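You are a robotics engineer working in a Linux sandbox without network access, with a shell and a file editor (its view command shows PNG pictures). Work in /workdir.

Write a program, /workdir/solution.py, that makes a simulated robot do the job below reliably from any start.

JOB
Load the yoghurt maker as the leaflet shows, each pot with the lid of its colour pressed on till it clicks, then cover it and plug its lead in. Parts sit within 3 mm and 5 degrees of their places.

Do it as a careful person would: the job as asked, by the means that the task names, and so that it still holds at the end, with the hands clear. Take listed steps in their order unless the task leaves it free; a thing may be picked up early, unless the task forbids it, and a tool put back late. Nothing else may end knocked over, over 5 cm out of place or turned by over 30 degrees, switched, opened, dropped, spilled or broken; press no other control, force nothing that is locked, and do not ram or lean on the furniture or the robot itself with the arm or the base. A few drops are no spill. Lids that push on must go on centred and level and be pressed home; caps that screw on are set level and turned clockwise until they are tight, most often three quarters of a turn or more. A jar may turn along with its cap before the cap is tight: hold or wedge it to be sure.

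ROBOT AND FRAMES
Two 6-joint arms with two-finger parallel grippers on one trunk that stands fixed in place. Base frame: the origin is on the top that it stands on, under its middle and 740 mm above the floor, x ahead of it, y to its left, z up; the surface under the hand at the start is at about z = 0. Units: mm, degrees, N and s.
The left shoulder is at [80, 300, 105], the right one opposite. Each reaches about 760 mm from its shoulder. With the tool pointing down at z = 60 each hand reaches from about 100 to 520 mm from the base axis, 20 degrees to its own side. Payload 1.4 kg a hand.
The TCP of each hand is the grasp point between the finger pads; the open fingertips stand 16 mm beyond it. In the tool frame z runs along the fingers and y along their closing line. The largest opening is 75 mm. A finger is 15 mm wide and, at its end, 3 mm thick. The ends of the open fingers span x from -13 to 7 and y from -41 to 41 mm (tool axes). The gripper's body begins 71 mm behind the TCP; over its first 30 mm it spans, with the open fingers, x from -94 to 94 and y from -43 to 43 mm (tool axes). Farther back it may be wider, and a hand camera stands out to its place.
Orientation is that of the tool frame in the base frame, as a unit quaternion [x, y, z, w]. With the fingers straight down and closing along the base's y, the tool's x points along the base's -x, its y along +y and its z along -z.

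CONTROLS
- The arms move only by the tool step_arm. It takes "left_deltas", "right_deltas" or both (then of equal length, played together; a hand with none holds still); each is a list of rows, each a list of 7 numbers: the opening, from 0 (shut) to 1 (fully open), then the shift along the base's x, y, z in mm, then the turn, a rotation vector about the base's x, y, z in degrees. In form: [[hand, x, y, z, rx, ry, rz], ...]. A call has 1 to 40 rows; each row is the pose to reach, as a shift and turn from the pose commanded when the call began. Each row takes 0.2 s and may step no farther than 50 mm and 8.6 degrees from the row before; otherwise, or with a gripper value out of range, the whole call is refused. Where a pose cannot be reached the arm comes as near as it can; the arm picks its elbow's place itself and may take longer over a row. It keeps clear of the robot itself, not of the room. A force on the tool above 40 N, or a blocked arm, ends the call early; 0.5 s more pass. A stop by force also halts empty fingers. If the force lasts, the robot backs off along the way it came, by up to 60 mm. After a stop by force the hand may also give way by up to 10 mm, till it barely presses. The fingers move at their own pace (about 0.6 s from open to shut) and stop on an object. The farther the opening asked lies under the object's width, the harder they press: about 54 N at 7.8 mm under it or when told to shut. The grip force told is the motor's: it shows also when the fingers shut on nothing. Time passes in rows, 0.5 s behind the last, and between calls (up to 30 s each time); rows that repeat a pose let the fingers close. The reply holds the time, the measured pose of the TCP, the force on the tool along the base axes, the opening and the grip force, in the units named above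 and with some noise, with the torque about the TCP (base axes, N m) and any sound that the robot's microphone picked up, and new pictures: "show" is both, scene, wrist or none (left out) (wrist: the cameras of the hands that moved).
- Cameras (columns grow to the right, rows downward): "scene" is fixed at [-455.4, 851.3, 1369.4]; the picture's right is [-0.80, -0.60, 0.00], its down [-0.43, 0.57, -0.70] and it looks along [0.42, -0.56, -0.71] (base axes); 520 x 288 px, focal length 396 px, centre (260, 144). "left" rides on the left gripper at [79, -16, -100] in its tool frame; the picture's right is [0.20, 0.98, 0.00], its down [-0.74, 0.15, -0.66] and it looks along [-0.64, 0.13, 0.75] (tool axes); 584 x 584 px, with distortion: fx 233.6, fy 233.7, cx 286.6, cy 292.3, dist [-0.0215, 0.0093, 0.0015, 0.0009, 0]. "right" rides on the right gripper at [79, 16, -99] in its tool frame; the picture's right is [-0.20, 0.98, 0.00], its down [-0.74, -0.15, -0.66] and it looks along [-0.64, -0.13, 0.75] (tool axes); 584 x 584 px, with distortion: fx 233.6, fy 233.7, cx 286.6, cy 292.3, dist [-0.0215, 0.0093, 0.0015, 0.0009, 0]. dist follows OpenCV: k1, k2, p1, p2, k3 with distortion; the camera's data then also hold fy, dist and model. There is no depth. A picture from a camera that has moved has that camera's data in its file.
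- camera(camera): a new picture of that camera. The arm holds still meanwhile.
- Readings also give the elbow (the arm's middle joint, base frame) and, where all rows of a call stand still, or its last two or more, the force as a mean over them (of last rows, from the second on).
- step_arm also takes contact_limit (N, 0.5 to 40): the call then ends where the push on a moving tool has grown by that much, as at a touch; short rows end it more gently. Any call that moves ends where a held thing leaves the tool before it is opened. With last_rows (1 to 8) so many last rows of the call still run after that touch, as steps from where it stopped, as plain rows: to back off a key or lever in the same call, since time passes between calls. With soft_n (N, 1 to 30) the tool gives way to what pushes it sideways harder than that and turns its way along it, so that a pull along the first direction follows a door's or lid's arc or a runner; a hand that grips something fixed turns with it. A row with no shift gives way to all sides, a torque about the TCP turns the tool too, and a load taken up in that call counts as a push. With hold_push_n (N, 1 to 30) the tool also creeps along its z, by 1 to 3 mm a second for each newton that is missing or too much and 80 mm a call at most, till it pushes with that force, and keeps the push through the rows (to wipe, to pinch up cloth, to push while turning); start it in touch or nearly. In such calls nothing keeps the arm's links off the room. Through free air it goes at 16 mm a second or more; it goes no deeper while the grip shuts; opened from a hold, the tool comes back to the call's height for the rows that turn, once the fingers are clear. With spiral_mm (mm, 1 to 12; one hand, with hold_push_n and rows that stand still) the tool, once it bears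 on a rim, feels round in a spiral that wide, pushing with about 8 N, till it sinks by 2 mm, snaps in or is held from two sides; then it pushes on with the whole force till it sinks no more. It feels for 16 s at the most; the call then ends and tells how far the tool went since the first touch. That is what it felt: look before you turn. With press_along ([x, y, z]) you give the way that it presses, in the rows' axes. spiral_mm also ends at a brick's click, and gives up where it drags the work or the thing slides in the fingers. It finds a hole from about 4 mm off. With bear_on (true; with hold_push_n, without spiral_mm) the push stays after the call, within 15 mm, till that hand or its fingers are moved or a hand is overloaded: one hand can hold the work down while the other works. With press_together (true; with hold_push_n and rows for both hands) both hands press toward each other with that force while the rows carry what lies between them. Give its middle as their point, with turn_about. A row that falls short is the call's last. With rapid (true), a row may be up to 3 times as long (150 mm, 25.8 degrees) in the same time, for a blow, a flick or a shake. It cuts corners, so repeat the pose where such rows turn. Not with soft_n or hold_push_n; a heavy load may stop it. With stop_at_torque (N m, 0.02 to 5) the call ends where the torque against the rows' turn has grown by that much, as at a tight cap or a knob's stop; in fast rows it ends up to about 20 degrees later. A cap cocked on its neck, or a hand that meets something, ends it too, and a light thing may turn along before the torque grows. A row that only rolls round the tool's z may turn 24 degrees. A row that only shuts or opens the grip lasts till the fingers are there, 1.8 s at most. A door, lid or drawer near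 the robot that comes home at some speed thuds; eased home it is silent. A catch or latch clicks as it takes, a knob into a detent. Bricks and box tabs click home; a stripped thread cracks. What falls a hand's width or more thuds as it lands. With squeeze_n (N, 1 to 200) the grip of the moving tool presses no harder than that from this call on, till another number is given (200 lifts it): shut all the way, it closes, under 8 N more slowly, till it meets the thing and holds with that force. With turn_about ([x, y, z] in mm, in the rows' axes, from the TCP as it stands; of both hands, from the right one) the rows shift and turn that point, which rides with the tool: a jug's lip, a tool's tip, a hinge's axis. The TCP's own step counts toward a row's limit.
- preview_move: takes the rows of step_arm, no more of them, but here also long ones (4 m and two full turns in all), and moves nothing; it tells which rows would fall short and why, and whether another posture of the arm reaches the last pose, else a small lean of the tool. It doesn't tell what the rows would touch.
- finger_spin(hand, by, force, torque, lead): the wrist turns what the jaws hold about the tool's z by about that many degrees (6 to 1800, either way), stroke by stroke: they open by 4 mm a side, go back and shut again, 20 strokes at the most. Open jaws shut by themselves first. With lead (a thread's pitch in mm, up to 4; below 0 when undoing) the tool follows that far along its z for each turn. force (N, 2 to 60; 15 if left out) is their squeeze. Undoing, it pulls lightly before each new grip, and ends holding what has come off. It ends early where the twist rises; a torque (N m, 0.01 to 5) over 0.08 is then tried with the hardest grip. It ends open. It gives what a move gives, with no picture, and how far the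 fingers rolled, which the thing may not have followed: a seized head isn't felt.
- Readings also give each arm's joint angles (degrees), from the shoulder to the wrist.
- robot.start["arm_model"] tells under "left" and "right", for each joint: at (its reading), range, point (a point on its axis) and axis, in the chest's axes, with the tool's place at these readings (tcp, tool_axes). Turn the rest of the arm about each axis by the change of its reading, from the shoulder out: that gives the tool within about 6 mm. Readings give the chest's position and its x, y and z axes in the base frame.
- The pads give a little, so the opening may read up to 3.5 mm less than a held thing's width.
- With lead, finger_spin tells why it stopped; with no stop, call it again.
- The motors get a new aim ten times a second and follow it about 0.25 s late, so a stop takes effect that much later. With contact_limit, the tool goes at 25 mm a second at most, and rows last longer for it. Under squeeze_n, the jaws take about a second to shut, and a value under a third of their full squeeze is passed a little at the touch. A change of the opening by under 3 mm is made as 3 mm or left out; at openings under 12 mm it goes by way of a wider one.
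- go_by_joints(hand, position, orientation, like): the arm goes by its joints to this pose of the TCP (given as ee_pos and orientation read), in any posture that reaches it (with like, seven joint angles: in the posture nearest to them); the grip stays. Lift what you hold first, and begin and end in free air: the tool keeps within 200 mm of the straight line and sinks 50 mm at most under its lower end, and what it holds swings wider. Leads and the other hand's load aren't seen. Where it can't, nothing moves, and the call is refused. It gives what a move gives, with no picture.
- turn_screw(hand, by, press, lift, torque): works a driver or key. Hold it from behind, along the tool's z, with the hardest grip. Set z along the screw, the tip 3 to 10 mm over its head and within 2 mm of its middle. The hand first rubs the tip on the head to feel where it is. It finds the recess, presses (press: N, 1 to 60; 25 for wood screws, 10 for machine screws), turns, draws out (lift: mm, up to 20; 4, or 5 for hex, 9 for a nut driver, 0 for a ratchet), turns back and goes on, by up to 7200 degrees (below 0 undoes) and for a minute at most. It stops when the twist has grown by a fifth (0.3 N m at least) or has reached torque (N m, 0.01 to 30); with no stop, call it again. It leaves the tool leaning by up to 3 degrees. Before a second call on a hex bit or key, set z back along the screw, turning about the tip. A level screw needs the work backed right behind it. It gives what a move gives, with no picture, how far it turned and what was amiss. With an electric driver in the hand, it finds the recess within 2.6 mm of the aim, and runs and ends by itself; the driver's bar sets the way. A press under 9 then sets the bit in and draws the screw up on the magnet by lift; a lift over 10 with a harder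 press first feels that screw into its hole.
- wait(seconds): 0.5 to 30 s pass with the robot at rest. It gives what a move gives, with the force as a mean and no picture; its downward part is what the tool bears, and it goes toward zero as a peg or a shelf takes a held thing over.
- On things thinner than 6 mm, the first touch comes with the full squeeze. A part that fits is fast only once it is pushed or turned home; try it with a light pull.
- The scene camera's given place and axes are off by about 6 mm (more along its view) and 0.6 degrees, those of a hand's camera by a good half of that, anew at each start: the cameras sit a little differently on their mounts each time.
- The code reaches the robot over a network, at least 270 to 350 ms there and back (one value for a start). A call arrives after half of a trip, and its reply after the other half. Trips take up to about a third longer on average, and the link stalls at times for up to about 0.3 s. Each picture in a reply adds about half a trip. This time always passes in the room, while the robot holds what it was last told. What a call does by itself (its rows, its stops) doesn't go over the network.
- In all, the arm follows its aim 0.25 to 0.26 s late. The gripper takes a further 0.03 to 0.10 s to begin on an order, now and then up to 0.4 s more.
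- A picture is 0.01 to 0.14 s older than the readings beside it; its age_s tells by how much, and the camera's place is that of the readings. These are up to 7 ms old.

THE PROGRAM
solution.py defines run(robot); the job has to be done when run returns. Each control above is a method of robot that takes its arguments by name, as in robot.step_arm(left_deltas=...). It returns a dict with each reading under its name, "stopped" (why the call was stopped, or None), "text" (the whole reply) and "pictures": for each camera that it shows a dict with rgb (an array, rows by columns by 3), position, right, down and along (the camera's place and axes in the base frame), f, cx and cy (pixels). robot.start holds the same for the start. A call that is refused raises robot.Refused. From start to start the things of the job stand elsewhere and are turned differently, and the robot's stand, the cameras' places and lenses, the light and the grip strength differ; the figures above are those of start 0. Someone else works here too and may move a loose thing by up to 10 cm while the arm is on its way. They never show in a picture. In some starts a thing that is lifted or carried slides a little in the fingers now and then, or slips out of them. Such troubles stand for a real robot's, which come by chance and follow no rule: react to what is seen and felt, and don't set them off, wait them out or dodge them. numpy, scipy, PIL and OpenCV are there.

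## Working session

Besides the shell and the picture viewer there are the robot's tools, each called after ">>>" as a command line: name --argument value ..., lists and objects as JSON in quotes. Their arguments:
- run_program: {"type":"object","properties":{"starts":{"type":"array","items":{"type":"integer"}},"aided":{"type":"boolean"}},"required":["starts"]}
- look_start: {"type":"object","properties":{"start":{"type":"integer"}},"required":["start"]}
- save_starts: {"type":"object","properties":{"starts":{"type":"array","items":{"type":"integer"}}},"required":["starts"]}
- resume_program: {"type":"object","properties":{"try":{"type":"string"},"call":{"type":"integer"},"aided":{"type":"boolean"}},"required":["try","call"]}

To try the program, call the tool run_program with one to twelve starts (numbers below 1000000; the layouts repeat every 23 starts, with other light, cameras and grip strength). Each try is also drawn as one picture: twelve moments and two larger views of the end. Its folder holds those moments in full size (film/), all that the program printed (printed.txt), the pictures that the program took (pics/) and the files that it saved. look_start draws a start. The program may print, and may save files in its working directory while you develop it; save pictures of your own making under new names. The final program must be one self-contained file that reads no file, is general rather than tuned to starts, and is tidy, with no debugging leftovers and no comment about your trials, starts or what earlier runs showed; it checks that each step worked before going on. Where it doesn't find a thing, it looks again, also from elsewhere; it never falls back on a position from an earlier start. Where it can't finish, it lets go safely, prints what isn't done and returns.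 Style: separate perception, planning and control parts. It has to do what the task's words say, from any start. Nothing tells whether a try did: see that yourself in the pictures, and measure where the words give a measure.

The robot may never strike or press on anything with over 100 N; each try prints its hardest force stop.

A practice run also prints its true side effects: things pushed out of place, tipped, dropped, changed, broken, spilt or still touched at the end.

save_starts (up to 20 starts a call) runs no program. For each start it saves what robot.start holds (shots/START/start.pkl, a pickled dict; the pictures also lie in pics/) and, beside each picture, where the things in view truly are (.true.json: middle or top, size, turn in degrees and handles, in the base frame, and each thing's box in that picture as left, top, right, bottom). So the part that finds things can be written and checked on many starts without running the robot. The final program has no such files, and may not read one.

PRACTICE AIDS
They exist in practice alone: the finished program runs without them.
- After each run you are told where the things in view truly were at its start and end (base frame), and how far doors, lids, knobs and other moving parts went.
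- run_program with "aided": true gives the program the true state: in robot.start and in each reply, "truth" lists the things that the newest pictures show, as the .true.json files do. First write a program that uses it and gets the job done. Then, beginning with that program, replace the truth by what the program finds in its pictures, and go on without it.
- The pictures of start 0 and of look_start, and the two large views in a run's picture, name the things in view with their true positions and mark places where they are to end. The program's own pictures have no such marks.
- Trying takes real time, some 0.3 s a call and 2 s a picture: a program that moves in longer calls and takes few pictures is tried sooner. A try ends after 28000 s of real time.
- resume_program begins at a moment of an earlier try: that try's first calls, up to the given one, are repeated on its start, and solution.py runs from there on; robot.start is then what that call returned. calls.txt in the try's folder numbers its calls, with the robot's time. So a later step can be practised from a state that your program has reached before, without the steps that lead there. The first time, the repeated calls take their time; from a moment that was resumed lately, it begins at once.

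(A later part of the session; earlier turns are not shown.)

>>> run_program --starts '[7,8,9,12,21,25,26,28,29,33,36,38]' --aided true

```text
start 7: the program ran to its end; ended at 1844 s after 830 calls; force stops 0; side effects: none; picture: runs/028_start7/film.png
truly, at the start (base frame, mm): yoghurt maker middle [396.0, 180.0, 26.0], turned -135.0 degrees; plain yoghurt pot middle [318.0, -160.0, 32.0], turned -103.0 degrees; damson yoghurt pot middle [184.0, 212.0, 32.0], turned 165.0 degrees; quince yoghurt pot middle [221.0, 94.0, 32.0], turned -159.0 degrees; damson yoghurt pot middle [86.0, -82.0, 32.0], turned -55.0 degrees; damson yoghurt pot middle [195.0, -1.0, 32.0], turned -28.0 degrees; quince yoghurt pot middle [304.0, -29.0, 32.0], turned -100.0 degrees; clear cover middle [752.0, 298.0, 42.0], turned -136.0 degrees; white pot lid middle [540.0, 694.0, 8.0], turned -22.0 degrees; purple pot lid middle [593.0, 391.0, 8.0], turned 68.0 degrees; yellow pot lid middle [318.0, 345.0, 8.0], turned -51.0 degrees; purple pot lid middle [651.0, 505.0, 8.0], turned 123.0 degrees; yellow pot lid middle [390.0, -78.0, 8.0], turned -95.0 degrees; purple pot lid middle [592.0, 104.0, 8.0], turned -11.0 degrees; yellow pot lid middle [471.0, 499.0, 8.0], turned 29.0 degrees; lead plug middle [464.0, 356.0, 8.0], turned 45.0 degrees
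truly, at the end (base frame, mm): yoghurt maker middle [368.0, 150.0, 26.0], turned -137.0 degrees; plain yoghurt pot middle [366.0, 144.0, 56.0], turned -66.0 degrees; damson yoghurt pot middle [434.0, 123.0, 56.0], turned -178.0 degrees; quince yoghurt pot middle [417.0, 194.0, 56.0], turned -104.0 degrees; damson yoghurt pot middle [312.0, 95.0, 56.0], turned 73.0 degrees; quince yoghurt pot middle [381.0, 74.0, 56.0], turned -165.0 degrees; damson yoghurt pot middle [348.0, 214.0, 56.0], turned -4.0 degrees; quince yoghurt pot middle [296.0, 165.0, 56.0], turned -85.0 degrees; clear cover middle [366.0, 145.0, 86.0], turned -159.0 degrees; white pot lid middle [366.0, 144.0, 84.0], turned -100.0 degrees; purple pot lid middle [348.0, 214.0, 84.0], turned 30.0 degrees; yellow pot lid middle [417.0, 194.0, 84.0], turned -74.0 degrees; purple pot lid middle [434.0, 123.0, 84.0], turned 81.0 degrees; yellow pot lid middle [381.0, 74.0, 84.0], turned -91.0 degrees; purple pot lid middle [312.0, 95.0, 84.0], turned -11.0 degrees; yellow pot lid middle [296.0, 165.0, 84.0], turned -37.0 degrees
747 plug_in () the plug does not click in
750 plug_in () the socket is not to be seen
784 plug_in () the socket is not to be seen
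787 plug_in () the socket is not to be seen
817 plug_in () the socket is not to be seen
Could not plug the lead in: the socket is not to be seen.
Not done: plug the lead in.
calls 830 time 1844.2 cpu 197

start 8: the program ran to its end; ended at 1798 s after 791 calls; force stops 0; side effects: none; picture: runs/028_start8/film.png
truly, at the start (base frame, mm): yoghurt maker middle [411.0, -295.0, 26.0], turned -176.0 degrees; plain yoghurt pot middle [533.0, -651.0, 32.0], turned -86.0 degrees; damson yoghurt pot middle [353.0, -511.0, 32.0], turned -98.0 degrees; quince yoghurt pot middle [403.0, -626.0, 32.0], turned -72.0 degrees; damson yoghurt pot middle [131.0, -606.0, 32.0], turned 72.0 degrees; quince yoghurt pot middle [243.0, -659.0, 32.0], turned 65.0 degrees; damson yoghurt pot middle [487.0, -574.0, 32.0], turned -94.0 degrees; quince yoghurt pot middle [452.0, -482.0, 32.0], turned -27.0 degrees; clear cover middle [511.0, 25.0, 42.0], turned -94.0 degrees; white pot lid middle [475.0, 211.0, 8.0], turned 138.0 degrees; purple pot lid middle [340.0, 46.0, 8.0], turned -78.0 degrees; yellow pot lid middle [131.0, -399.0, 8.0], turned 96.0 degrees; purple pot lid middle [182.0, 90.0, 8.0], turned -15.0 degrees; yellow pot lid middle [344.0, 189.0, 8.0], turned 80.0 degrees; cactus middle [645.0, 290.0, 81.0], turned -56.0 degrees; black lead middle [619.0, -43.0, 14.0]
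truly, at the end (base frame, mm): yoghurt maker middle [395.0, -293.0, 26.0], turned -78.0 degrees; damson yoghurt pot middle [414.0, -369.0, 56.0], turned -104.0 degrees; quince yoghurt pot middle [346.0, -348.0, 56.0], turned -68.0 degrees; damson yoghurt pot middle [329.0, -277.0, 56.0], turned 154.0 degrees; quince yoghurt pot middle [467.0, -321.0, 56.0], turned 11.0 degrees; clear cover middle [400.0, -299.0, 86.0], turned -130.0 degrees; white pot lid middle [400.0, -299.0, 84.0], turned 102.0 degrees; purple pot lid middle [451.0, -251.0, 84.0], turned -106.0 degrees; yellow pot lid middle [383.0, -229.0, 84.0], turned -105.0 degrees; purple pot lid middle [329.0, -277.0, 84.0], turned -125.0 degrees; yellow pot lid middle [467.0, -321.0, 84.0], turned 81.0 degrees; purple pot lid middle [414.0, -369.0, 84.0], turned -99.0 degrees; yellow pot lid middle [346.0, -348.0, 84.0], turned 39.0 degrees
113 load_pot ('white', 0) there is no room to fit the white pot in this grip
154 load_pot ('white', 0) there is no room to fit the white pot in this grip
The maker is loaded, covered and plugged in.
calls 791 time 1797.5 cpu 252

start 9: the program ran to its end; ended at 1355 s after 741 calls; force stops 0; side effects: none; picture: runs/028_start9/film.png
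truly, at the start (base frame, mm): yoghurt maker middle [396.0, 110.0, 26.0], turned -135.0 degrees; plain yoghurt pot middle [109.0, 110.0, 32.0], turned -56.0 degrees; damson yoghurt pot middle [291.0, -62.0, 32.0], turned 173.0 degrees; quince yoghurt pot middle [222.0, 211.0, 32.0], turned 41.0 degrees; damson yoghurt pot middle [514.0, -17.0, 32.0], turned -114.0 degrees; quince yoghurt pot middle [138.0, 5.0, 32.0], turned -174.0 degrees; damson yoghurt pot middle [196.0, -99.0, 32.0], turned -152.0 degrees; quince yoghurt pot middle [49.0, -88.0, 32.0], turned -69.0 degrees; clear cover middle [769.0, 231.0, 42.0], turned -129.0 degrees; white pot lid middle [323.0, 357.0, 8.0], turned 145.0 degrees; purple pot lid middle [579.0, 367.0, 8.0], turned -170.0 degrees; yellow pot lid middle [435.0, 488.0, 8.0], turned 160.0 degrees; purple pot lid middle [494.0, 588.0, 8.0], turned 84.0 degrees; yellow pot lid middle [331.0, -174.0, 8.0], turned 150.0 degrees; purple pot lid middle [664.0, 406.0, 8.0], turned 48.0 degrees; yellow pot lid middle [678.0, 576.0, 8.0], turned -106.0 degrees
truly, at the end (base frame, mm): yoghurt maker middle [396.0, 109.0, 26.0], turned -135.0 degrees; plain yoghurt pot middle [391.0, 101.0, 56.0], turned -11.0 degrees; damson yoghurt pot middle [341.0, 51.0, 56.0], turned -171.0 degrees; quince yoghurt pot middle [323.0, 120.0, 56.0], turned 6.0 degrees; damson yoghurt pot middle [462.0, 83.0, 56.0], turned -108.0 degrees; quince yoghurt pot middle [442.0, 153.0, 56.0], turned -90.0 degrees; damson yoghurt pot middle [373.0, 172.0, 56.0], turned -119.0 degrees; quince yoghurt pot middle [411.0, 32.0, 56.0], turned 45.0 degrees; clear cover middle [392.0, 101.0, 86.0], turned -153.0 degrees; white pot lid middle [391.0, 101.0, 84.0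], turned 117.0 degrees; purple pot lid middle [341.0, 51.0, 84.0], turned 141.0 degrees; yellow pot lid middle [442.0, 153.0, 84.0], turned 111.0 degrees; purple pot lid middle [373.0, 172.0, 84.0], turned 27.0 degrees; yellow pot lid middle [323.0, 120.0, 84.0], turned 176.0 degrees; purple pot lid middle [462.0, 83.0, 84.0], turned 24.0 degrees; yellow pot lid middle [411.0, 32.0, 84.0], turned -126.0 degrees
The maker is loaded, covered and plugged in.
calls 741 time 1354.7 cpu 140

start 12: the program ran to its end; ended at 1761 s after 839 calls; force stops 0; side effects: none; picture: runs/028_start12/film.png
truly, at the start (base frame, mm): yoghurt maker middle [375.0, 252.0, 26.0], turned 89.0 degrees; plain yoghurt pot middle [506.0, 68.0, 32.0], turned 91.0 degrees; damson yoghurt pot middle [174.0, 257.0, 32.0], turned 162.0 degrees; quince yoghurt pot middle [238.0, 43.0, 32.0], turned 152.0 degrees; damson yoghurt pot middle [393.0, 63.0, 32.0], turned -155.0 degrees; quince yoghurt pot middle [88.0, 137.0, 32.0], turned -119.0 degrees; damson yoghurt pot middle [416.0, -188.0, 32.0], turned -125.0 degrees; quince yoghurt pot middle [449.0, -20.0, 32.0], turned 91.0 degrees; clear cover middle [491.0, 586.0, 42.0], turned -87.0 degrees; white pot lid middle [233.0, 635.0, 8.0], turned -91.0 degrees; purple pot lid middle [208.0, 795.0, 8.0], turned -47.0 degrees; yellow pot lid middle [122.0, 501.0, 8.0], turned -63.0 degrees; purple pot lid middle [5.0, 604.0, 8.0], turned -144.0 degrees; yellow pot lid middle [120.0, -155.0, 8.0], turned 103.0 degrees; purple pot lid middle [298.0, 498.0, 8.0], turned -75.0 degrees; yellow pot lid middle [359.0, 792.0, 8.0], turned -147.0 degrees
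truly, at the end (base frame, mm): yoghurt maker middle [377.0, 267.0, 26.0], turned -58.0 degrees; damson yoghurt pot middle [311.0, 259.0, 56.0], turned 141.0 degrees; damson yoghurt pot middle [416.0, 326.0, 56.0], turned -99.0 degrees; clear cover middle [384.0, 262.0, 86.0], turned -129.0 degrees; white pot lid middle [382.0, 262.0, 84.0], turned -162.0 degrees; purple pot lid middle [416.0, 326.0, 84.0], turned -119.0 degrees; yellow pot lid middle [344.0, 322.0, 84.0], turned -136.0 degrees; purple pot lid middle [311.0, 259.0, 84.0], turned 103.0 degrees; yellow pot lid middle [350.0, 199.0, 84.0], turned -147.0 degrees; lead plug middle [304.0, 387.0, 24.0], turned -148.0 degrees; black lead middle [541.0, 542.0, 16.0]
221 load_pot ('purple', 4) there is no room to fit the purple pot in this grip
262 load_pot ('purple', 4) there is no room to fit the purple pot in this grip
298 load_pot ('purple', 4) there is no room to fit the purple pot in this grip
610 lid_pot ('purple', 6) the purple lid is no longer where it was
The maker is loaded, covered and plugged in.
calls 839 time 1760.6 cpu 148

start 21: the program did not end by itself; ended at 61 s after 24 calls; force stops 0; side effects: none; picture: runs/028_start21/film.png
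truly, at the start (base frame, mm): yoghurt maker middle [467.0, 180.0, 26.0], turned -135.0 degrees; plain yoghurt pot middle [53.0, 83.0, 32.0], turned -61.0 degrees; damson yoghurt pot middle [271.0, -87.0, 32.0], turned -143.0 degrees; quince yoghurt pot middle [285.0, 92.0, 32.0], turned -144.0 degrees; damson yoghurt pot middle [433.0, -77.0, 32.0], turned 6.0 degrees; quince yoghurt pot middle [236.0, 235.0, 32.0], turned -4.0 degrees; damson yoghurt pot middle [358.0, -12.0, 32.0], turned -144.0 degrees; quince yoghurt pot middle [169.0, -11.0, 32.0], turned -74.0 degrees; clear cover middle [813.0, 287.0, 42.0], turned -133.0 degrees; white pot lid middle [593.0, 423.0, 8.0], turned -141.0 degrees; purple pot lid middle [698.0, 405.0, 8.0], turned -66.0 degrees; yellow pot lid middle [504.0, 452.0, 8.0], turned 144.0 degrees; purple pot lid middle [370.0, 408.0, 8.0], turned 143.0 degrees; yellow pot lid middle [142.0, -139.0, 8.0], turned -126.0 degrees; purple pot lid middle [426.0, 554.0, 8.0], turned -51.0 degrees; yellow pot lid middle [756.0, 509.0, 8.0], turned -95.0 degrees
truly, at the end (base frame, mm): yoghurt maker middle [467.0, 180.0, 26.0], turned -135.0 degrees; plain yoghurt pot middle [53.0, 83.0, 32.0], turned -61.0 degrees; damson yoghurt pot middle [271.0, -87.0, 32.0], turned -143.0 degrees; quince yoghurt pot middle [285.0, 92.0, 32.0], turned -144.0 degrees; damson yoghurt pot middle [433.0, -77.0, 32.0], turned 6.0 degrees; quince yoghurt pot middle [236.0, 235.0, 32.0], turned -4.0 degrees; damson yoghurt pot middle [358.0, -12.0, 32.0], turned -144.0 degrees; quince yoghurt pot middle [169.0, -11.0, 32.0], turned -74.0 degrees; clear cover middle [813.0, 287.0, 42.0], turned -133.0 degrees; white pot lid middle [593.0, 423.0, 8.0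], turned -141.0 degrees; purple pot lid middle [698.0, 405.0, 8.0], turned -66.0 degrees; yellow pot lid middle [504.0, 452.0, 8.0], turned 144.0 degrees; purple pot lid middle [370.0, 408.0, 8.0], turned 143.0 degrees; yellow pot lid middle [142.0, -139.0, 8.0], turned -126.0 degrees; purple pot lid middle [426.0, 554.0, 8.0], turned -51.0 degrees; yellow pot lid middle [756.0, 509.0, 8.0], turned -95.0 degrees

start 25: the program ran to its end; ended at 1527 s after 670 calls; force stops 0; side effects: none; picture: runs/028_start25/film.png
truly, at the start (base frame, mm): yoghurt maker middle [352.0, -292.0, 26.0], turned -90.0 degrees; plain yoghurt pot middle [289.0, -722.0, 32.0], turned 35.0 degrees; damson yoghurt pot middle [379.0, -562.0, 32.0], turned -171.0 degrees; quince yoghurt pot middle [393.0, -472.0, 32.0], turned -119.0 degrees; damson yoghurt pot middle [160.0, -436.0, 32.0], turned 119.0 degrees; quince yoghurt pot middle [497.0, -508.0, 32.0], turned 169.0 degrees; damson yoghurt pot middle [229.0, -526.0, 32.0], turned -74.0 degrees; quince yoghurt pot middle [534.0, -366.0, 32.0], turned 148.0 degrees; clear cover middle [544.0, 50.0, 42.0], turned -88.0 degrees; white pot lid middle [350.0, 33.0, 8.0], turned 13.0 degrees; purple pot lid middle [178.0, 181.0, 8.0], turned 167.0 degrees; yellow pot lid middle [45.0, -100.0, 8.0], turned -76.0 degrees; purple pot lid middle [197.0, 60.0, 8.0], turned -171.0 degrees; yellow pot lid middle [530.0, -627.0, 8.0], turned 41.0 degrees; purple pot lid middle [384.0, -57.0, 8.0], turned -96.0 degrees; yellow pot lid middle [342.0, 253.0, 8.0], turned -140.0 degrees
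truly, at the end (base frame, mm): yoghurt maker middle [353.0, -293.0, 26.0], turned -90.0 degrees; plain yoghurt pot middle [355.0, -300.0, 56.0], turned 97.0 degrees; damson yoghurt pot middle [417.0, -265.0, 56.0], turned -126.0 degrees; quince yoghurt pot middle [294.0, -336.0, 56.0], turned -85.0 degrees; damson yoghurt pot middle [354.0, -372.0, 56.0], turned 161.0 degrees; damson yoghurt pot middle [292.0, -264.0, 56.0], turned -11.0 degrees; quince yoghurt pot middle [356.0, -228.0, 56.0], turned 155.0 degrees; clear cover middle [357.0, -300.0, 86.0], turned -125.0 degrees; white pot lid middle [355.0, -300.0, 84.0], turned -37.0 degrees; purple pot lid middle [417.0, -265.0, 84.0], turned 95.0 degrees; yellow pot lid middle [294.0, -336.0, 84.0], turned -152.0 degrees; purple pot lid middle [354.0, -372.0, 84.0], turned 90.0 degrees; yellow pot lid middle [356.0, -228.0, 84.0], turned 75.0 degrees; purple pot lid middle [292.0, -264.0, 84.0], turned -124.0 degrees; yellow pot lid middle [418.0, -336.0, 84.0], turned 165.0 degrees; lead plug middle [355.0, -152.0, 23.0], turned 179.0 degrees
421 lid_pot ('purple', 6) the lid does not click
The maker is loaded, covered and plugged in.
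calls 670 time 1527.2 cpu 216

start 26: the program ran to its end; ended at 1529 s after 728 calls; force stops 1, the hardest at 44 N; side effects: none; picture: runs/028_start26/film.png
truly, at the start (base frame, mm): yoghurt maker middle [352.0, -292.0, 26.0], turned -90.0 degrees; plain yoghurt pot middle [268.0, -570.0, 32.0], turned -29.0 degrees; damson yoghurt pot middle [162.0, -516.0, 32.0], turned -13.0 degrees; quince yoghurt pot middle [168.0, -254.0, 32.0], turned 81.0 degrees; damson yoghurt pot middle [366.0, -696.0, 32.0], turned -35.0 degrees; quince yoghurt pot middle [369.0, -478.0, 32.0], turned 169.0 degrees; damson yoghurt pot middle [514.0, -545.0, 32.0], turned 32.0 degrees; quince yoghurt pot middle [534.0, -308.0, 32.0], turned -168.0 degrees; clear cover middle [514.0, 60.0, 42.0], turned -89.0 degrees; white pot lid middle [309.0, 71.0, 8.0], turned -92.0 degrees; purple pot lid middle [240.0, 245.0, 8.0], turned -107.0 degrees; yellow pot lid middle [115.0, -67.0, 8.0], turned -110.0 degrees; purple pot lid middle [189.0, 29.0, 8.0], turned -19.0 degrees; yellow pot lid middle [624.0, -633.0, 8.0], turned -169.0 degrees; purple pot lid middle [333.0, -2.0, 8.0], turned -92.0 degrees; yellow pot lid middle [385.0, 216.0, 8.0], turned -100.0 degrees
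truly, at the end (base frame, mm): yoghurt maker middle [353.0, -295.0, 26.0], turned -90.0 degrees; plain yoghurt pot middle [355.0, -303.0, 56.0], turned 23.0 degrees; damson yoghurt pot middle [418.0, -267.0, 56.0], turned 57.0 degrees; quince yoghurt pot middle [417.0, -339.0, 56.0], turned 83.0 degrees; damson yoghurt pot middle [293.0, -267.0, 56.0], turned 26.0 degrees; quince yoghurt pot middle [356.0, -231.0, 56.0], turned -162.0 degrees; damson yoghurt pot middle [354.0, -374.0, 56.0], turned 2.0 degrees; quince yoghurt pot middle [294.0, -338.0, 56.0], turned -178.0 degrees; clear cover middle [356.0, -304.0, 86.0], turned -128.0 degrees; white pot lid middle [355.0, -303.0, 84.0], turned -149.0 degrees; purple pot lid middle [418.0, -267.0, 84.0], turned -173.0 degrees; yellow pot lid middle [356.0, -231.0, 84.0], turned 171.0 degrees; purple pot lid middle [293.0, -267.0, 84.0], turned -77.0 degrees; yellow pot lid middle [417.0, -339.0, 84.0], turned -84.0 degrees; purple pot lid middle [354.0, -374.0, 84.0], turned -169.0 degrees; yellow pot lid middle [294.0, -338.0, 84.0], turned -152.0 degrees
677 plug_in () the right arm was stopped
The maker is loaded, covered and plugged in.
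calls 728 time 1528.4 cpu 142

start 28: the program ran to its end; ended at 1876 s after 786 calls; force stops 0; side effects: none; picture: runs/028_start28/film.png
truly, at the start (base frame, mm): yoghurt maker middle [352.0, -292.0, 26.0], turned -90.0 degrees; plain yoghurt pot middle [532.0, -361.0, 32.0], turned -27.0 degrees; damson yoghurt pot middle [90.0, -455.0, 32.0], turned 109.0 degrees; quince yoghurt pot middle [362.0, -486.0, 32.0], turned 130.0 degrees; damson yoghurt pot middle [429.0, -604.0, 32.0], turned -25.0 degrees; quince yoghurt pot middle [523.0, -482.0, 32.0], turned 93.0 degrees; damson yoghurt pot middle [256.0, -715.0, 32.0], turned 170.0 degrees; clear cover middle [533.0, 70.0, 42.0], turned -94.0 degrees; white pot lid middle [163.0, 35.0, 8.0], turned -141.0 degrees; purple pot lid middle [197.0, 155.0, 8.0], turned -84.0 degrees; yellow pot lid middle [162.0, -85.0, 8.0], turned 109.0 degrees; purple pot lid middle [261.0, 60.0, 8.0], turned -77.0 degrees; yellow pot lid middle [218.0, -563.0, 8.0], turned 150.0 degrees; purple pot lid middle [292.0, 223.0, 8.0], turned 158.0 degrees; yellow pot lid middle [338.0, 116.0, 8.0], turned -88.0 degrees; lead plug middle [277.0, -120.0, 8.0], turned 90.0 degrees
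truly, at the end (base frame, mm): yoghurt maker middle [353.0, -293.0, 26.0], turned -90.0 degrees; plain yoghurt pot middle [354.0, -300.0, 56.0], turned -20.0 degrees; damson yoghurt pot middle [418.0, -264.0, 56.0], turned -133.0 degrees; quince yoghurt pot middle [354.0, -229.0, 56.0], turned 162.0 degrees; damson yoghurt pot middle [354.0, -372.0, 56.0], turned -21.0 degrees; quince yoghurt pot middle [292.0, -335.0, 56.0], turned 122.0 degrees; damson yoghurt pot middle [292.0, -264.0, 56.0], turned -115.0 degrees; quince yoghurt pot middle [418.0, -336.0, 56.0], turned 56.0 degrees; clear cover middle [533.0, 70.0, 42.0], turned -94.0 degrees; white pot lid middle [354.0, -300.0, 84.0], turned 143.0 degrees; purple pot lid middle [354.0, -372.0, 84.0], turned 170.0 degrees; yellow pot lid middle [354.0, -229.0, 84.0], turned 40.0 degrees; purple pot lid middle [292.0, -264.0, 84.0], turned -132.0 degrees; yellow pot lid middle [235.0, -497.0, 8.0], turned 148.0 degrees; purple pot lid middle [418.0, -264.0, 84.0], turned 96.0 degrees; yellow pot lid middle [292.0, -335.0, 84.0], turned -141.0 degrees
123 load_pot ('purple', 4) the fingers missed the pot
531 lid_pot ('yellow', 3) the lid does not click
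534 put_back () the right arm was stopped
536 lid_pot ('yellow', 3) the yellow lid has slipped out of the fingers
613 lid_pot ('yellow', 5) the lid does not click
652 lid_pot ('yellow', 5) the lid does not click
693 lid_pot ('yellow', 5) the lid does not click
733 lid_pot ('yellow', 5) the lid does not click
772 lid_pot ('yellow', 5) the lid does not click
Could not press a yellow lid on the pot in well 5: the lid does not click.
Not done: press a yellow lid on the pot in well 5; put the cover on; plug the lead in.
calls 786 time 1876.0 cpu 227

start 29: the program ran to its end; ended at 1492 s after 673 calls; force stops 0; side effects: none; picture: runs/028_start29/film.png
truly, at the start (base frame, mm): yoghurt maker middle [251.0, -349.0, 26.0], turned 4.0 degrees; plain yoghurt pot middle [519.0, -483.0, 32.0], turned -106.0 degrees; damson yoghurt pot middle [400.0, -583.0, 32.0], turned 59.0 degrees; quince yoghurt pot middle [76.0, -630.0, 32.0], turned 101.0 degrees; damson yoghurt pot middle [443.0, -339.0, 32.0], turned -161.0 degrees; quince yoghurt pot middle [78.0, -534.0, 32.0], turned 92.0 degrees; damson yoghurt pot middle [537.0, -594.0, 32.0], turned -151.0 degrees; quince yoghurt pot middle [296.0, -528.0, 32.0], turned -86.0 degrees; clear cover middle [513.0, 72.0, 42.0], turned -85.0 degrees; white pot lid middle [317.0, 225.0, 8.0], turned -96.0 degrees; purple pot lid middle [257.0, 79.0, 8.0], turned -85.0 degrees; yellow pot lid middle [346.0, 120.0, 8.0], turned 19.0 degrees; purple pot lid middle [75.0, 100.0, 8.0], turned 120.0 degrees; yellow pot lid middle [403.0, -679.0, 8.0], turned 48.0 degrees; purple pot lid middle [152.0, -129.0, 8.0], turned 146.0 degrees; yellow pot lid middle [56.0, -102.0, 8.0], turned -35.0 degrees
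truly, at the end (base frame, mm): yoghurt maker middle [273.0, -343.0, 26.0], turned -101.0 degrees; plain yoghurt pot middle [274.0, -351.0, 56.0], turned -97.0 degrees; damson yoghurt pot middle [260.0, -421.0, 56.0], turned 37.0 degrees; quince yoghurt pot middle [206.0, -374.0, 56.0], turned 116.0 degrees; damson yoghurt pot middle [218.0, -304.0, 56.0], turned -177.0 degrees; quince yoghurt pot middle [286.0, -281.0, 56.0], turned 167.0 degrees; damson yoghurt pot middle [342.0, -327.0, 56.0], turned -125.0 degrees; quince yoghurt pot middle [328.0, -397.0, 56.0], turned -46.0 degrees; clear cover middle [274.0, -351.0, 86.0], turned -137.0 degrees; white pot lid middle [274.0, -351.0, 84.0], turned -173.0 degrees; purple pot lid middle [218.0, -304.0, 84.0], turned -164.0 degrees; yellow pot lid middle [286.0, -281.0, 84.0], turned -47.0 degrees; purple pot lid middle [342.0, -327.0, 84.0], turned -34.0 degrees; yellow pot lid middle [206.0, -374.0, 84.0], turned 53.0 degrees; purple pot lid middle [260.0, -421.0, 84.0], turned 68.0 degrees; yellow pot lid middle [328.0, -397.0, 84.0], turned -101.0 degrees
The maker is loaded, covered and plugged in.
calls 673 time 1491.4 cpu 147

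start 33: the program ran to its end; ended at 1778 s after 773 calls; force stops 0; side effects: none; picture: runs/028_start33/film.png
truly, at the start (base frame, mm): yoghurt maker middle [352.0, -292.0, 26.0], turned -90.0 degrees; plain yoghurt pot middle [152.0, -487.0, 32.0], turned 11.0 degrees; damson yoghurt pot middle [169.0, -310.0, 32.0], turned 91.0 degrees; quince yoghurt pot middle [407.0, -480.0, 32.0], turned 51.0 degrees; damson yoghurt pot middle [491.0, -627.0, 32.0], turned 115.0 degrees; quince yoghurt pot middle [74.0, -573.0, 32.0], turned -100.0 degrees; damson yoghurt pot middle [538.0, -536.0, 32.0], turned -105.0 degrees; quince yoghurt pot middle [548.0, -245.0, 32.0], turned 21.0 degrees; clear cover middle [521.0, 30.0, 42.0], turned -94.0 degrees; white pot lid middle [331.0, 276.0, 8.0], turned -127.0 degrees; purple pot lid middle [73.0, 136.0, 8.0], turned -176.0 degrees; yellow pot lid middle [252.0, -51.0, 8.0], turned -83.0 degrees; purple pot lid middle [115.0, -45.0, 8.0], turned -66.0 degrees; yellow pot lid middle [267.0, -700.0, 8.0], turned -163.0 degrees; purple pot lid middle [138.0, -158.0, 8.0], turned 68.0 degrees; yellow pot lid middle [345.0, 91.0, 8.0], turned -96.0 degrees
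truly, at the end (base frame, mm): yoghurt maker middle [353.0, -293.0, 26.0], turned -90.0 degrees; plain yoghurt pot middle [355.0, -305.0, 61.0], turned 60.0 degrees; damson yoghurt pot middle [422.0, -265.0, 61.0], turned 125.0 degrees; quince yoghurt pot middle [293.0, -335.0, 56.0], turned 84.0 degrees; damson yoghurt pot middle [354.0, -372.0, 56.0], turned 154.0 degrees; quince yoghurt pot middle [360.0, -238.0, 64.0], turned -28.0 degrees; damson yoghurt pot middle [292.0, -264.0, 56.0], turned -71.0 degrees; quince yoghurt pot middle [417.0, -336.0, 56.0], turned 8.0 degrees; clear cover middle [392.0, -87.0, 44.0], turned 122.0 degrees; white pot lid middle [356.0, -312.0, 88.0], turned 161.0 degrees; purple pot lid middle [429.0, -267.0, 89.0], turned 74.0 degrees; yellow pot lid middle [368.0, -254.0, 86.0], turned -153.0 degrees; purple pot lid middle [292.0, -264.0, 84.0], turned -134.0 degrees; yellow pot lid middle [293.0, -335.0, 84.0], turned -95.0 degrees; purple pot lid middle [354.0, -372.0, 84.0], turned 13.0 degrees; yellow pot lid middle [417.0, -336.0, 84.0], turned -155.0 degrees
131 load_pot ('purple', 4) there is no room to fit the purple pot in this grip
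621 put_cover_on () the right arm was stopped
670 put_cover_on () the cover does not go inside the rim
706 put_cover_on () the right arm was stopped
740 put_cover_on () no cover is to be found within reach
770 put_cover_on () no cover is to be found within reach
Could not put the cover on: no cover is to be found within reach.
Not done: put the cover on; plug the lead in.
calls 773 time 1778.0 cpu 173

start 36: the program did not end by itself; ended at 60 s after 24 calls; force stops 0; side effects: none; picture: runs/028_start36/film.png
truly, at the start (base frame, mm): yoghurt maker middle [396.0, 180.0, 26.0], turned -135.0 degrees; plain yoghurt pot middle [109.0, -18.0, 32.0], turned 49.0 degrees; damson yoghurt pot middle [209.0, 76.0, 32.0], turned 75.0 degrees; quince yoghurt pot middle [287.0, -27.0, 32.0], turned -60.0 degrees; damson yoghurt pot middle [523.0, 57.0, 32.0], turned 28.0 degrees; quince yoghurt pot middle [95.0, 122.0, 32.0], turned 38.0 degrees; damson yoghurt pot middle [161.0, -87.0, 32.0], turned 83.0 degrees; quince yoghurt pot middle [351.0, -112.0, 32.0], turned -12.0 degrees; clear cover middle [784.0, 320.0, 42.0], turned -128.0 degrees; white pot lid middle [647.0, 422.0, 8.0], turned -139.0 degrees; purple pot lid middle [646.0, 613.0, 8.0], turned -18.0 degrees; yellow pot lid middle [466.0, 490.0, 8.0], turned -171.0 degrees; purple pot lid middle [279.0, 393.0, 8.0], turned -70.0 degrees; yellow pot lid middle [257.0, -162.0, 8.0], turned -117.0 degrees; purple pot lid middle [520.0, 403.0, 8.0], turned -116.0 degrees; yellow pot lid middle [706.0, 527.0, 8.0], turned 108.0 degrees
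truly, at the end (base frame, mm): yoghurt maker middle [396.0, 180.0, 26.0], turned -135.0 degrees; plain yoghurt pot middle [109.0, -18.0, 32.0], turned 49.0 degrees; damson yoghurt pot middle [209.0, 76.0, 32.0], turned 75.0 degrees; quince yoghurt pot middle [287.0, -27.0, 32.0], turned -60.0 degrees; damson yoghurt pot middle [523.0, 57.0, 32.0], turned 28.0 degrees; damson yoghurt pot middle [161.0, -87.0, 32.0], turned 83.0 degrees; quince yoghurt pot middle [351.0, -112.0, 32.0], turned -12.0 degrees; clear cover middle [784.0, 320.0, 42.0], turned -128.0 degrees; white pot lid middle [647.0, 422.0, 8.0], turned -139.0 degrees; purple pot lid middle [646.0, 613.0, 8.0], turned -18.0 degrees; yellow pot lid middle [466.0, 490.0, 8.0], turned -171.0 degrees; purple pot lid middle [279.0, 393.0, 8.0], turned -70.0 degrees; yellow pot lid middle [257.0, -162.0, 8.0], turned -117.0 degrees; purple pot lid middle [520.0, 403.0, 8.0], turned -116.0 degrees; yellow pot lid middle [706.0, 527.0, 8.0], turned 108.0 degrees; succulent middle [194.0, -435.0, 53.0], turned 3.0 degrees

start 38: the program ran to its end; ended at 3078 s after 1033 calls; force stops 0; side effects: none; picture: runs/028_start38/film.png
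truly, at the start (base frame, mm): yoghurt maker middle [352.0, -292.0, 26.0], turned -90.0 degrees; plain yoghurt pot middle [536.0, -409.0, 32.0], turned 123.0 degrees; damson yoghurt pot middle [360.0, -554.0, 32.0], turned -113.0 degrees; quince yoghurt pot middle [459.0, -586.0, 32.0], turned -12.0 degrees; damson yoghurt pot middle [407.0, -703.0, 32.0], turned 42.0 degrees; quince yoghurt pot middle [171.0, -498.0, 32.0], turned 54.0 degrees; damson yoghurt pot middle [251.0, -767.0, 32.0], turned 162.0 degrees; quince yoghurt pot middle [543.0, -516.0, 32.0], turned -117.0 degrees; clear cover middle [521.0, 58.0, 42.0], turned -101.0 degrees; white pot lid middle [165.0, -154.0, 8.0], turned -150.0 degrees; purple pot lid middle [225.0, 130.0, 8.0], turned -27.0 degrees; yellow pot lid middle [162.0, -271.0, 8.0], turned -134.0 degrees; purple pot lid middle [258.0, -30.0, 8.0], turned 155.0 degrees; yellow pot lid middle [438.0, -474.0, 8.0], turned -94.0 degrees; purple pot lid middle [341.0, -12.0, 8.0], turned -88.0 degrees; yellow pot lid middle [338.0, 104.0, 8.0], turned 24.0 degrees
truly, at the end (base frame, mm): yoghurt maker middle [353.0, -292.0, 26.0], turned -90.0 degrees; plain yoghurt pot middle [354.0, -300.0, 56.0], turned 136.0 degrees; damson yoghurt pot middle [292.0, -264.0, 56.0], turned -64.0 degrees; quince yoghurt pot middle [293.0, -335.0, 56.0], turned 31.0 degrees; damson yoghurt pot middle [416.0, -264.0, 56.0], turned 97.0 degrees; quince yoghurt pot middle [354.0, -229.0, 56.0], turned 112.0 degrees; damson yoghurt pot middle [354.0, -372.0, 56.0], turned 170.0 degrees; quince yoghurt pot middle [416.0, -336.0, 56.0], turned -98.0 degrees; clear cover middle [521.0, 58.0, 42.0], turned -101.0 degrees; white pot lid middle [354.0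, -300.0, 84.0], turned -173.0 degrees; purple pot lid middle [354.0, -372.0, 84.0], turned -125.0 degrees; yellow pot lid middle [162.0, -271.0, 8.0], turned -134.0 degrees; purple pot lid middle [292.0, -264.0, 84.0], turned 110.0 degrees; yellow pot lid middle [354.0, -229.0, 84.0], turned -87.0 degrees; purple pot lid middle [416.0, -264.0, 84.0], turned -127.0 degrees; yellow pot lid middle [293.0, -335.0, 84.0], turned -25.0 degrees
268 load_pot ('yellow', 5) there is no room to fit the yellow pot in this grip
622 lid_pot ('yellow', 5) the lid could not be fetched
724 lid_pot ('yellow', 5) the lid could not be fetched
826 lid_pot ('yellow', 5) the lid could not be fetched
928 lid_pot ('yellow', 5) the lid could not be fetched
1030 lid_pot ('yellow', 5) the lid could not be fetched
Could not press a yellow lid on the pot in well 5: the lid could not be fetched.
Not done: press a yellow lid on the pot in well 5; put the cover on; plug the lead in.
calls 1033 time 3077.4 cpu 1900
```

```bash
cd /workdir && ls src runs | tail -40 && wc -l src/* && cat runs/028_start21/printed.txt | tail -20; cat runs/028_start21/calls.txt | tail -30
```

```text
023_start12
023_start4
023_start7
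024_start4
025_start4
026_start0
026_start12
026_start21
026_start4
026_start7
026_start8
026_start9
027_start8
027_start9
028_start12
028_start21
028_start25
028_start26
028_start28
028_start29
028_start33
028_start36
028_start38
028_start7
028_start8
028_start9

src:
10_head.py
20_geometry.py
30_view.py
40_shapes.py
45_find.py
50_calibrate.py
55_scene.py
60_room.py
65_plan.py
70_control.py
75_handle.py
80_job.py
   22 src/10_head.py
  166 src/20_geometry.py
  220 src/30_view.py
  198 src/40_shapes.py
  207 src/45_find.py
   94 src/50_calibrate.py
  162 src/55_scene.py
  206 src/60_room.py
  192 src/65_plan.py
  144 src/70_control.py
  273 src/75_handle.py
  186 src/80_job.py
 2070 total
1 4.7 s step_arm
2 5.7 s step_arm
3 9.5 s step_arm
4 10.6 s step_arm
5 14.4 s step_arm
6 15.4 s step_arm
7 18.1 s step_arm
8 19.1 s step_arm
9 23.5 s step_arm
10 24.5 s step_arm
11 28.8 s step_arm
12 29.8 s step_arm
13 35.9 s step_arm
14 37.0 s step_arm
15 40.8 s step_arm
16 41.8 s step_arm
17 45.6 s step_arm
18 46.6 s step_arm
19 49.2 s step_arm
20 50.2 s step_arm
21 54.6 s step_arm
22 55.6 s step_arm
23 60.0 s step_arm
24 61.0 s step_arm
```

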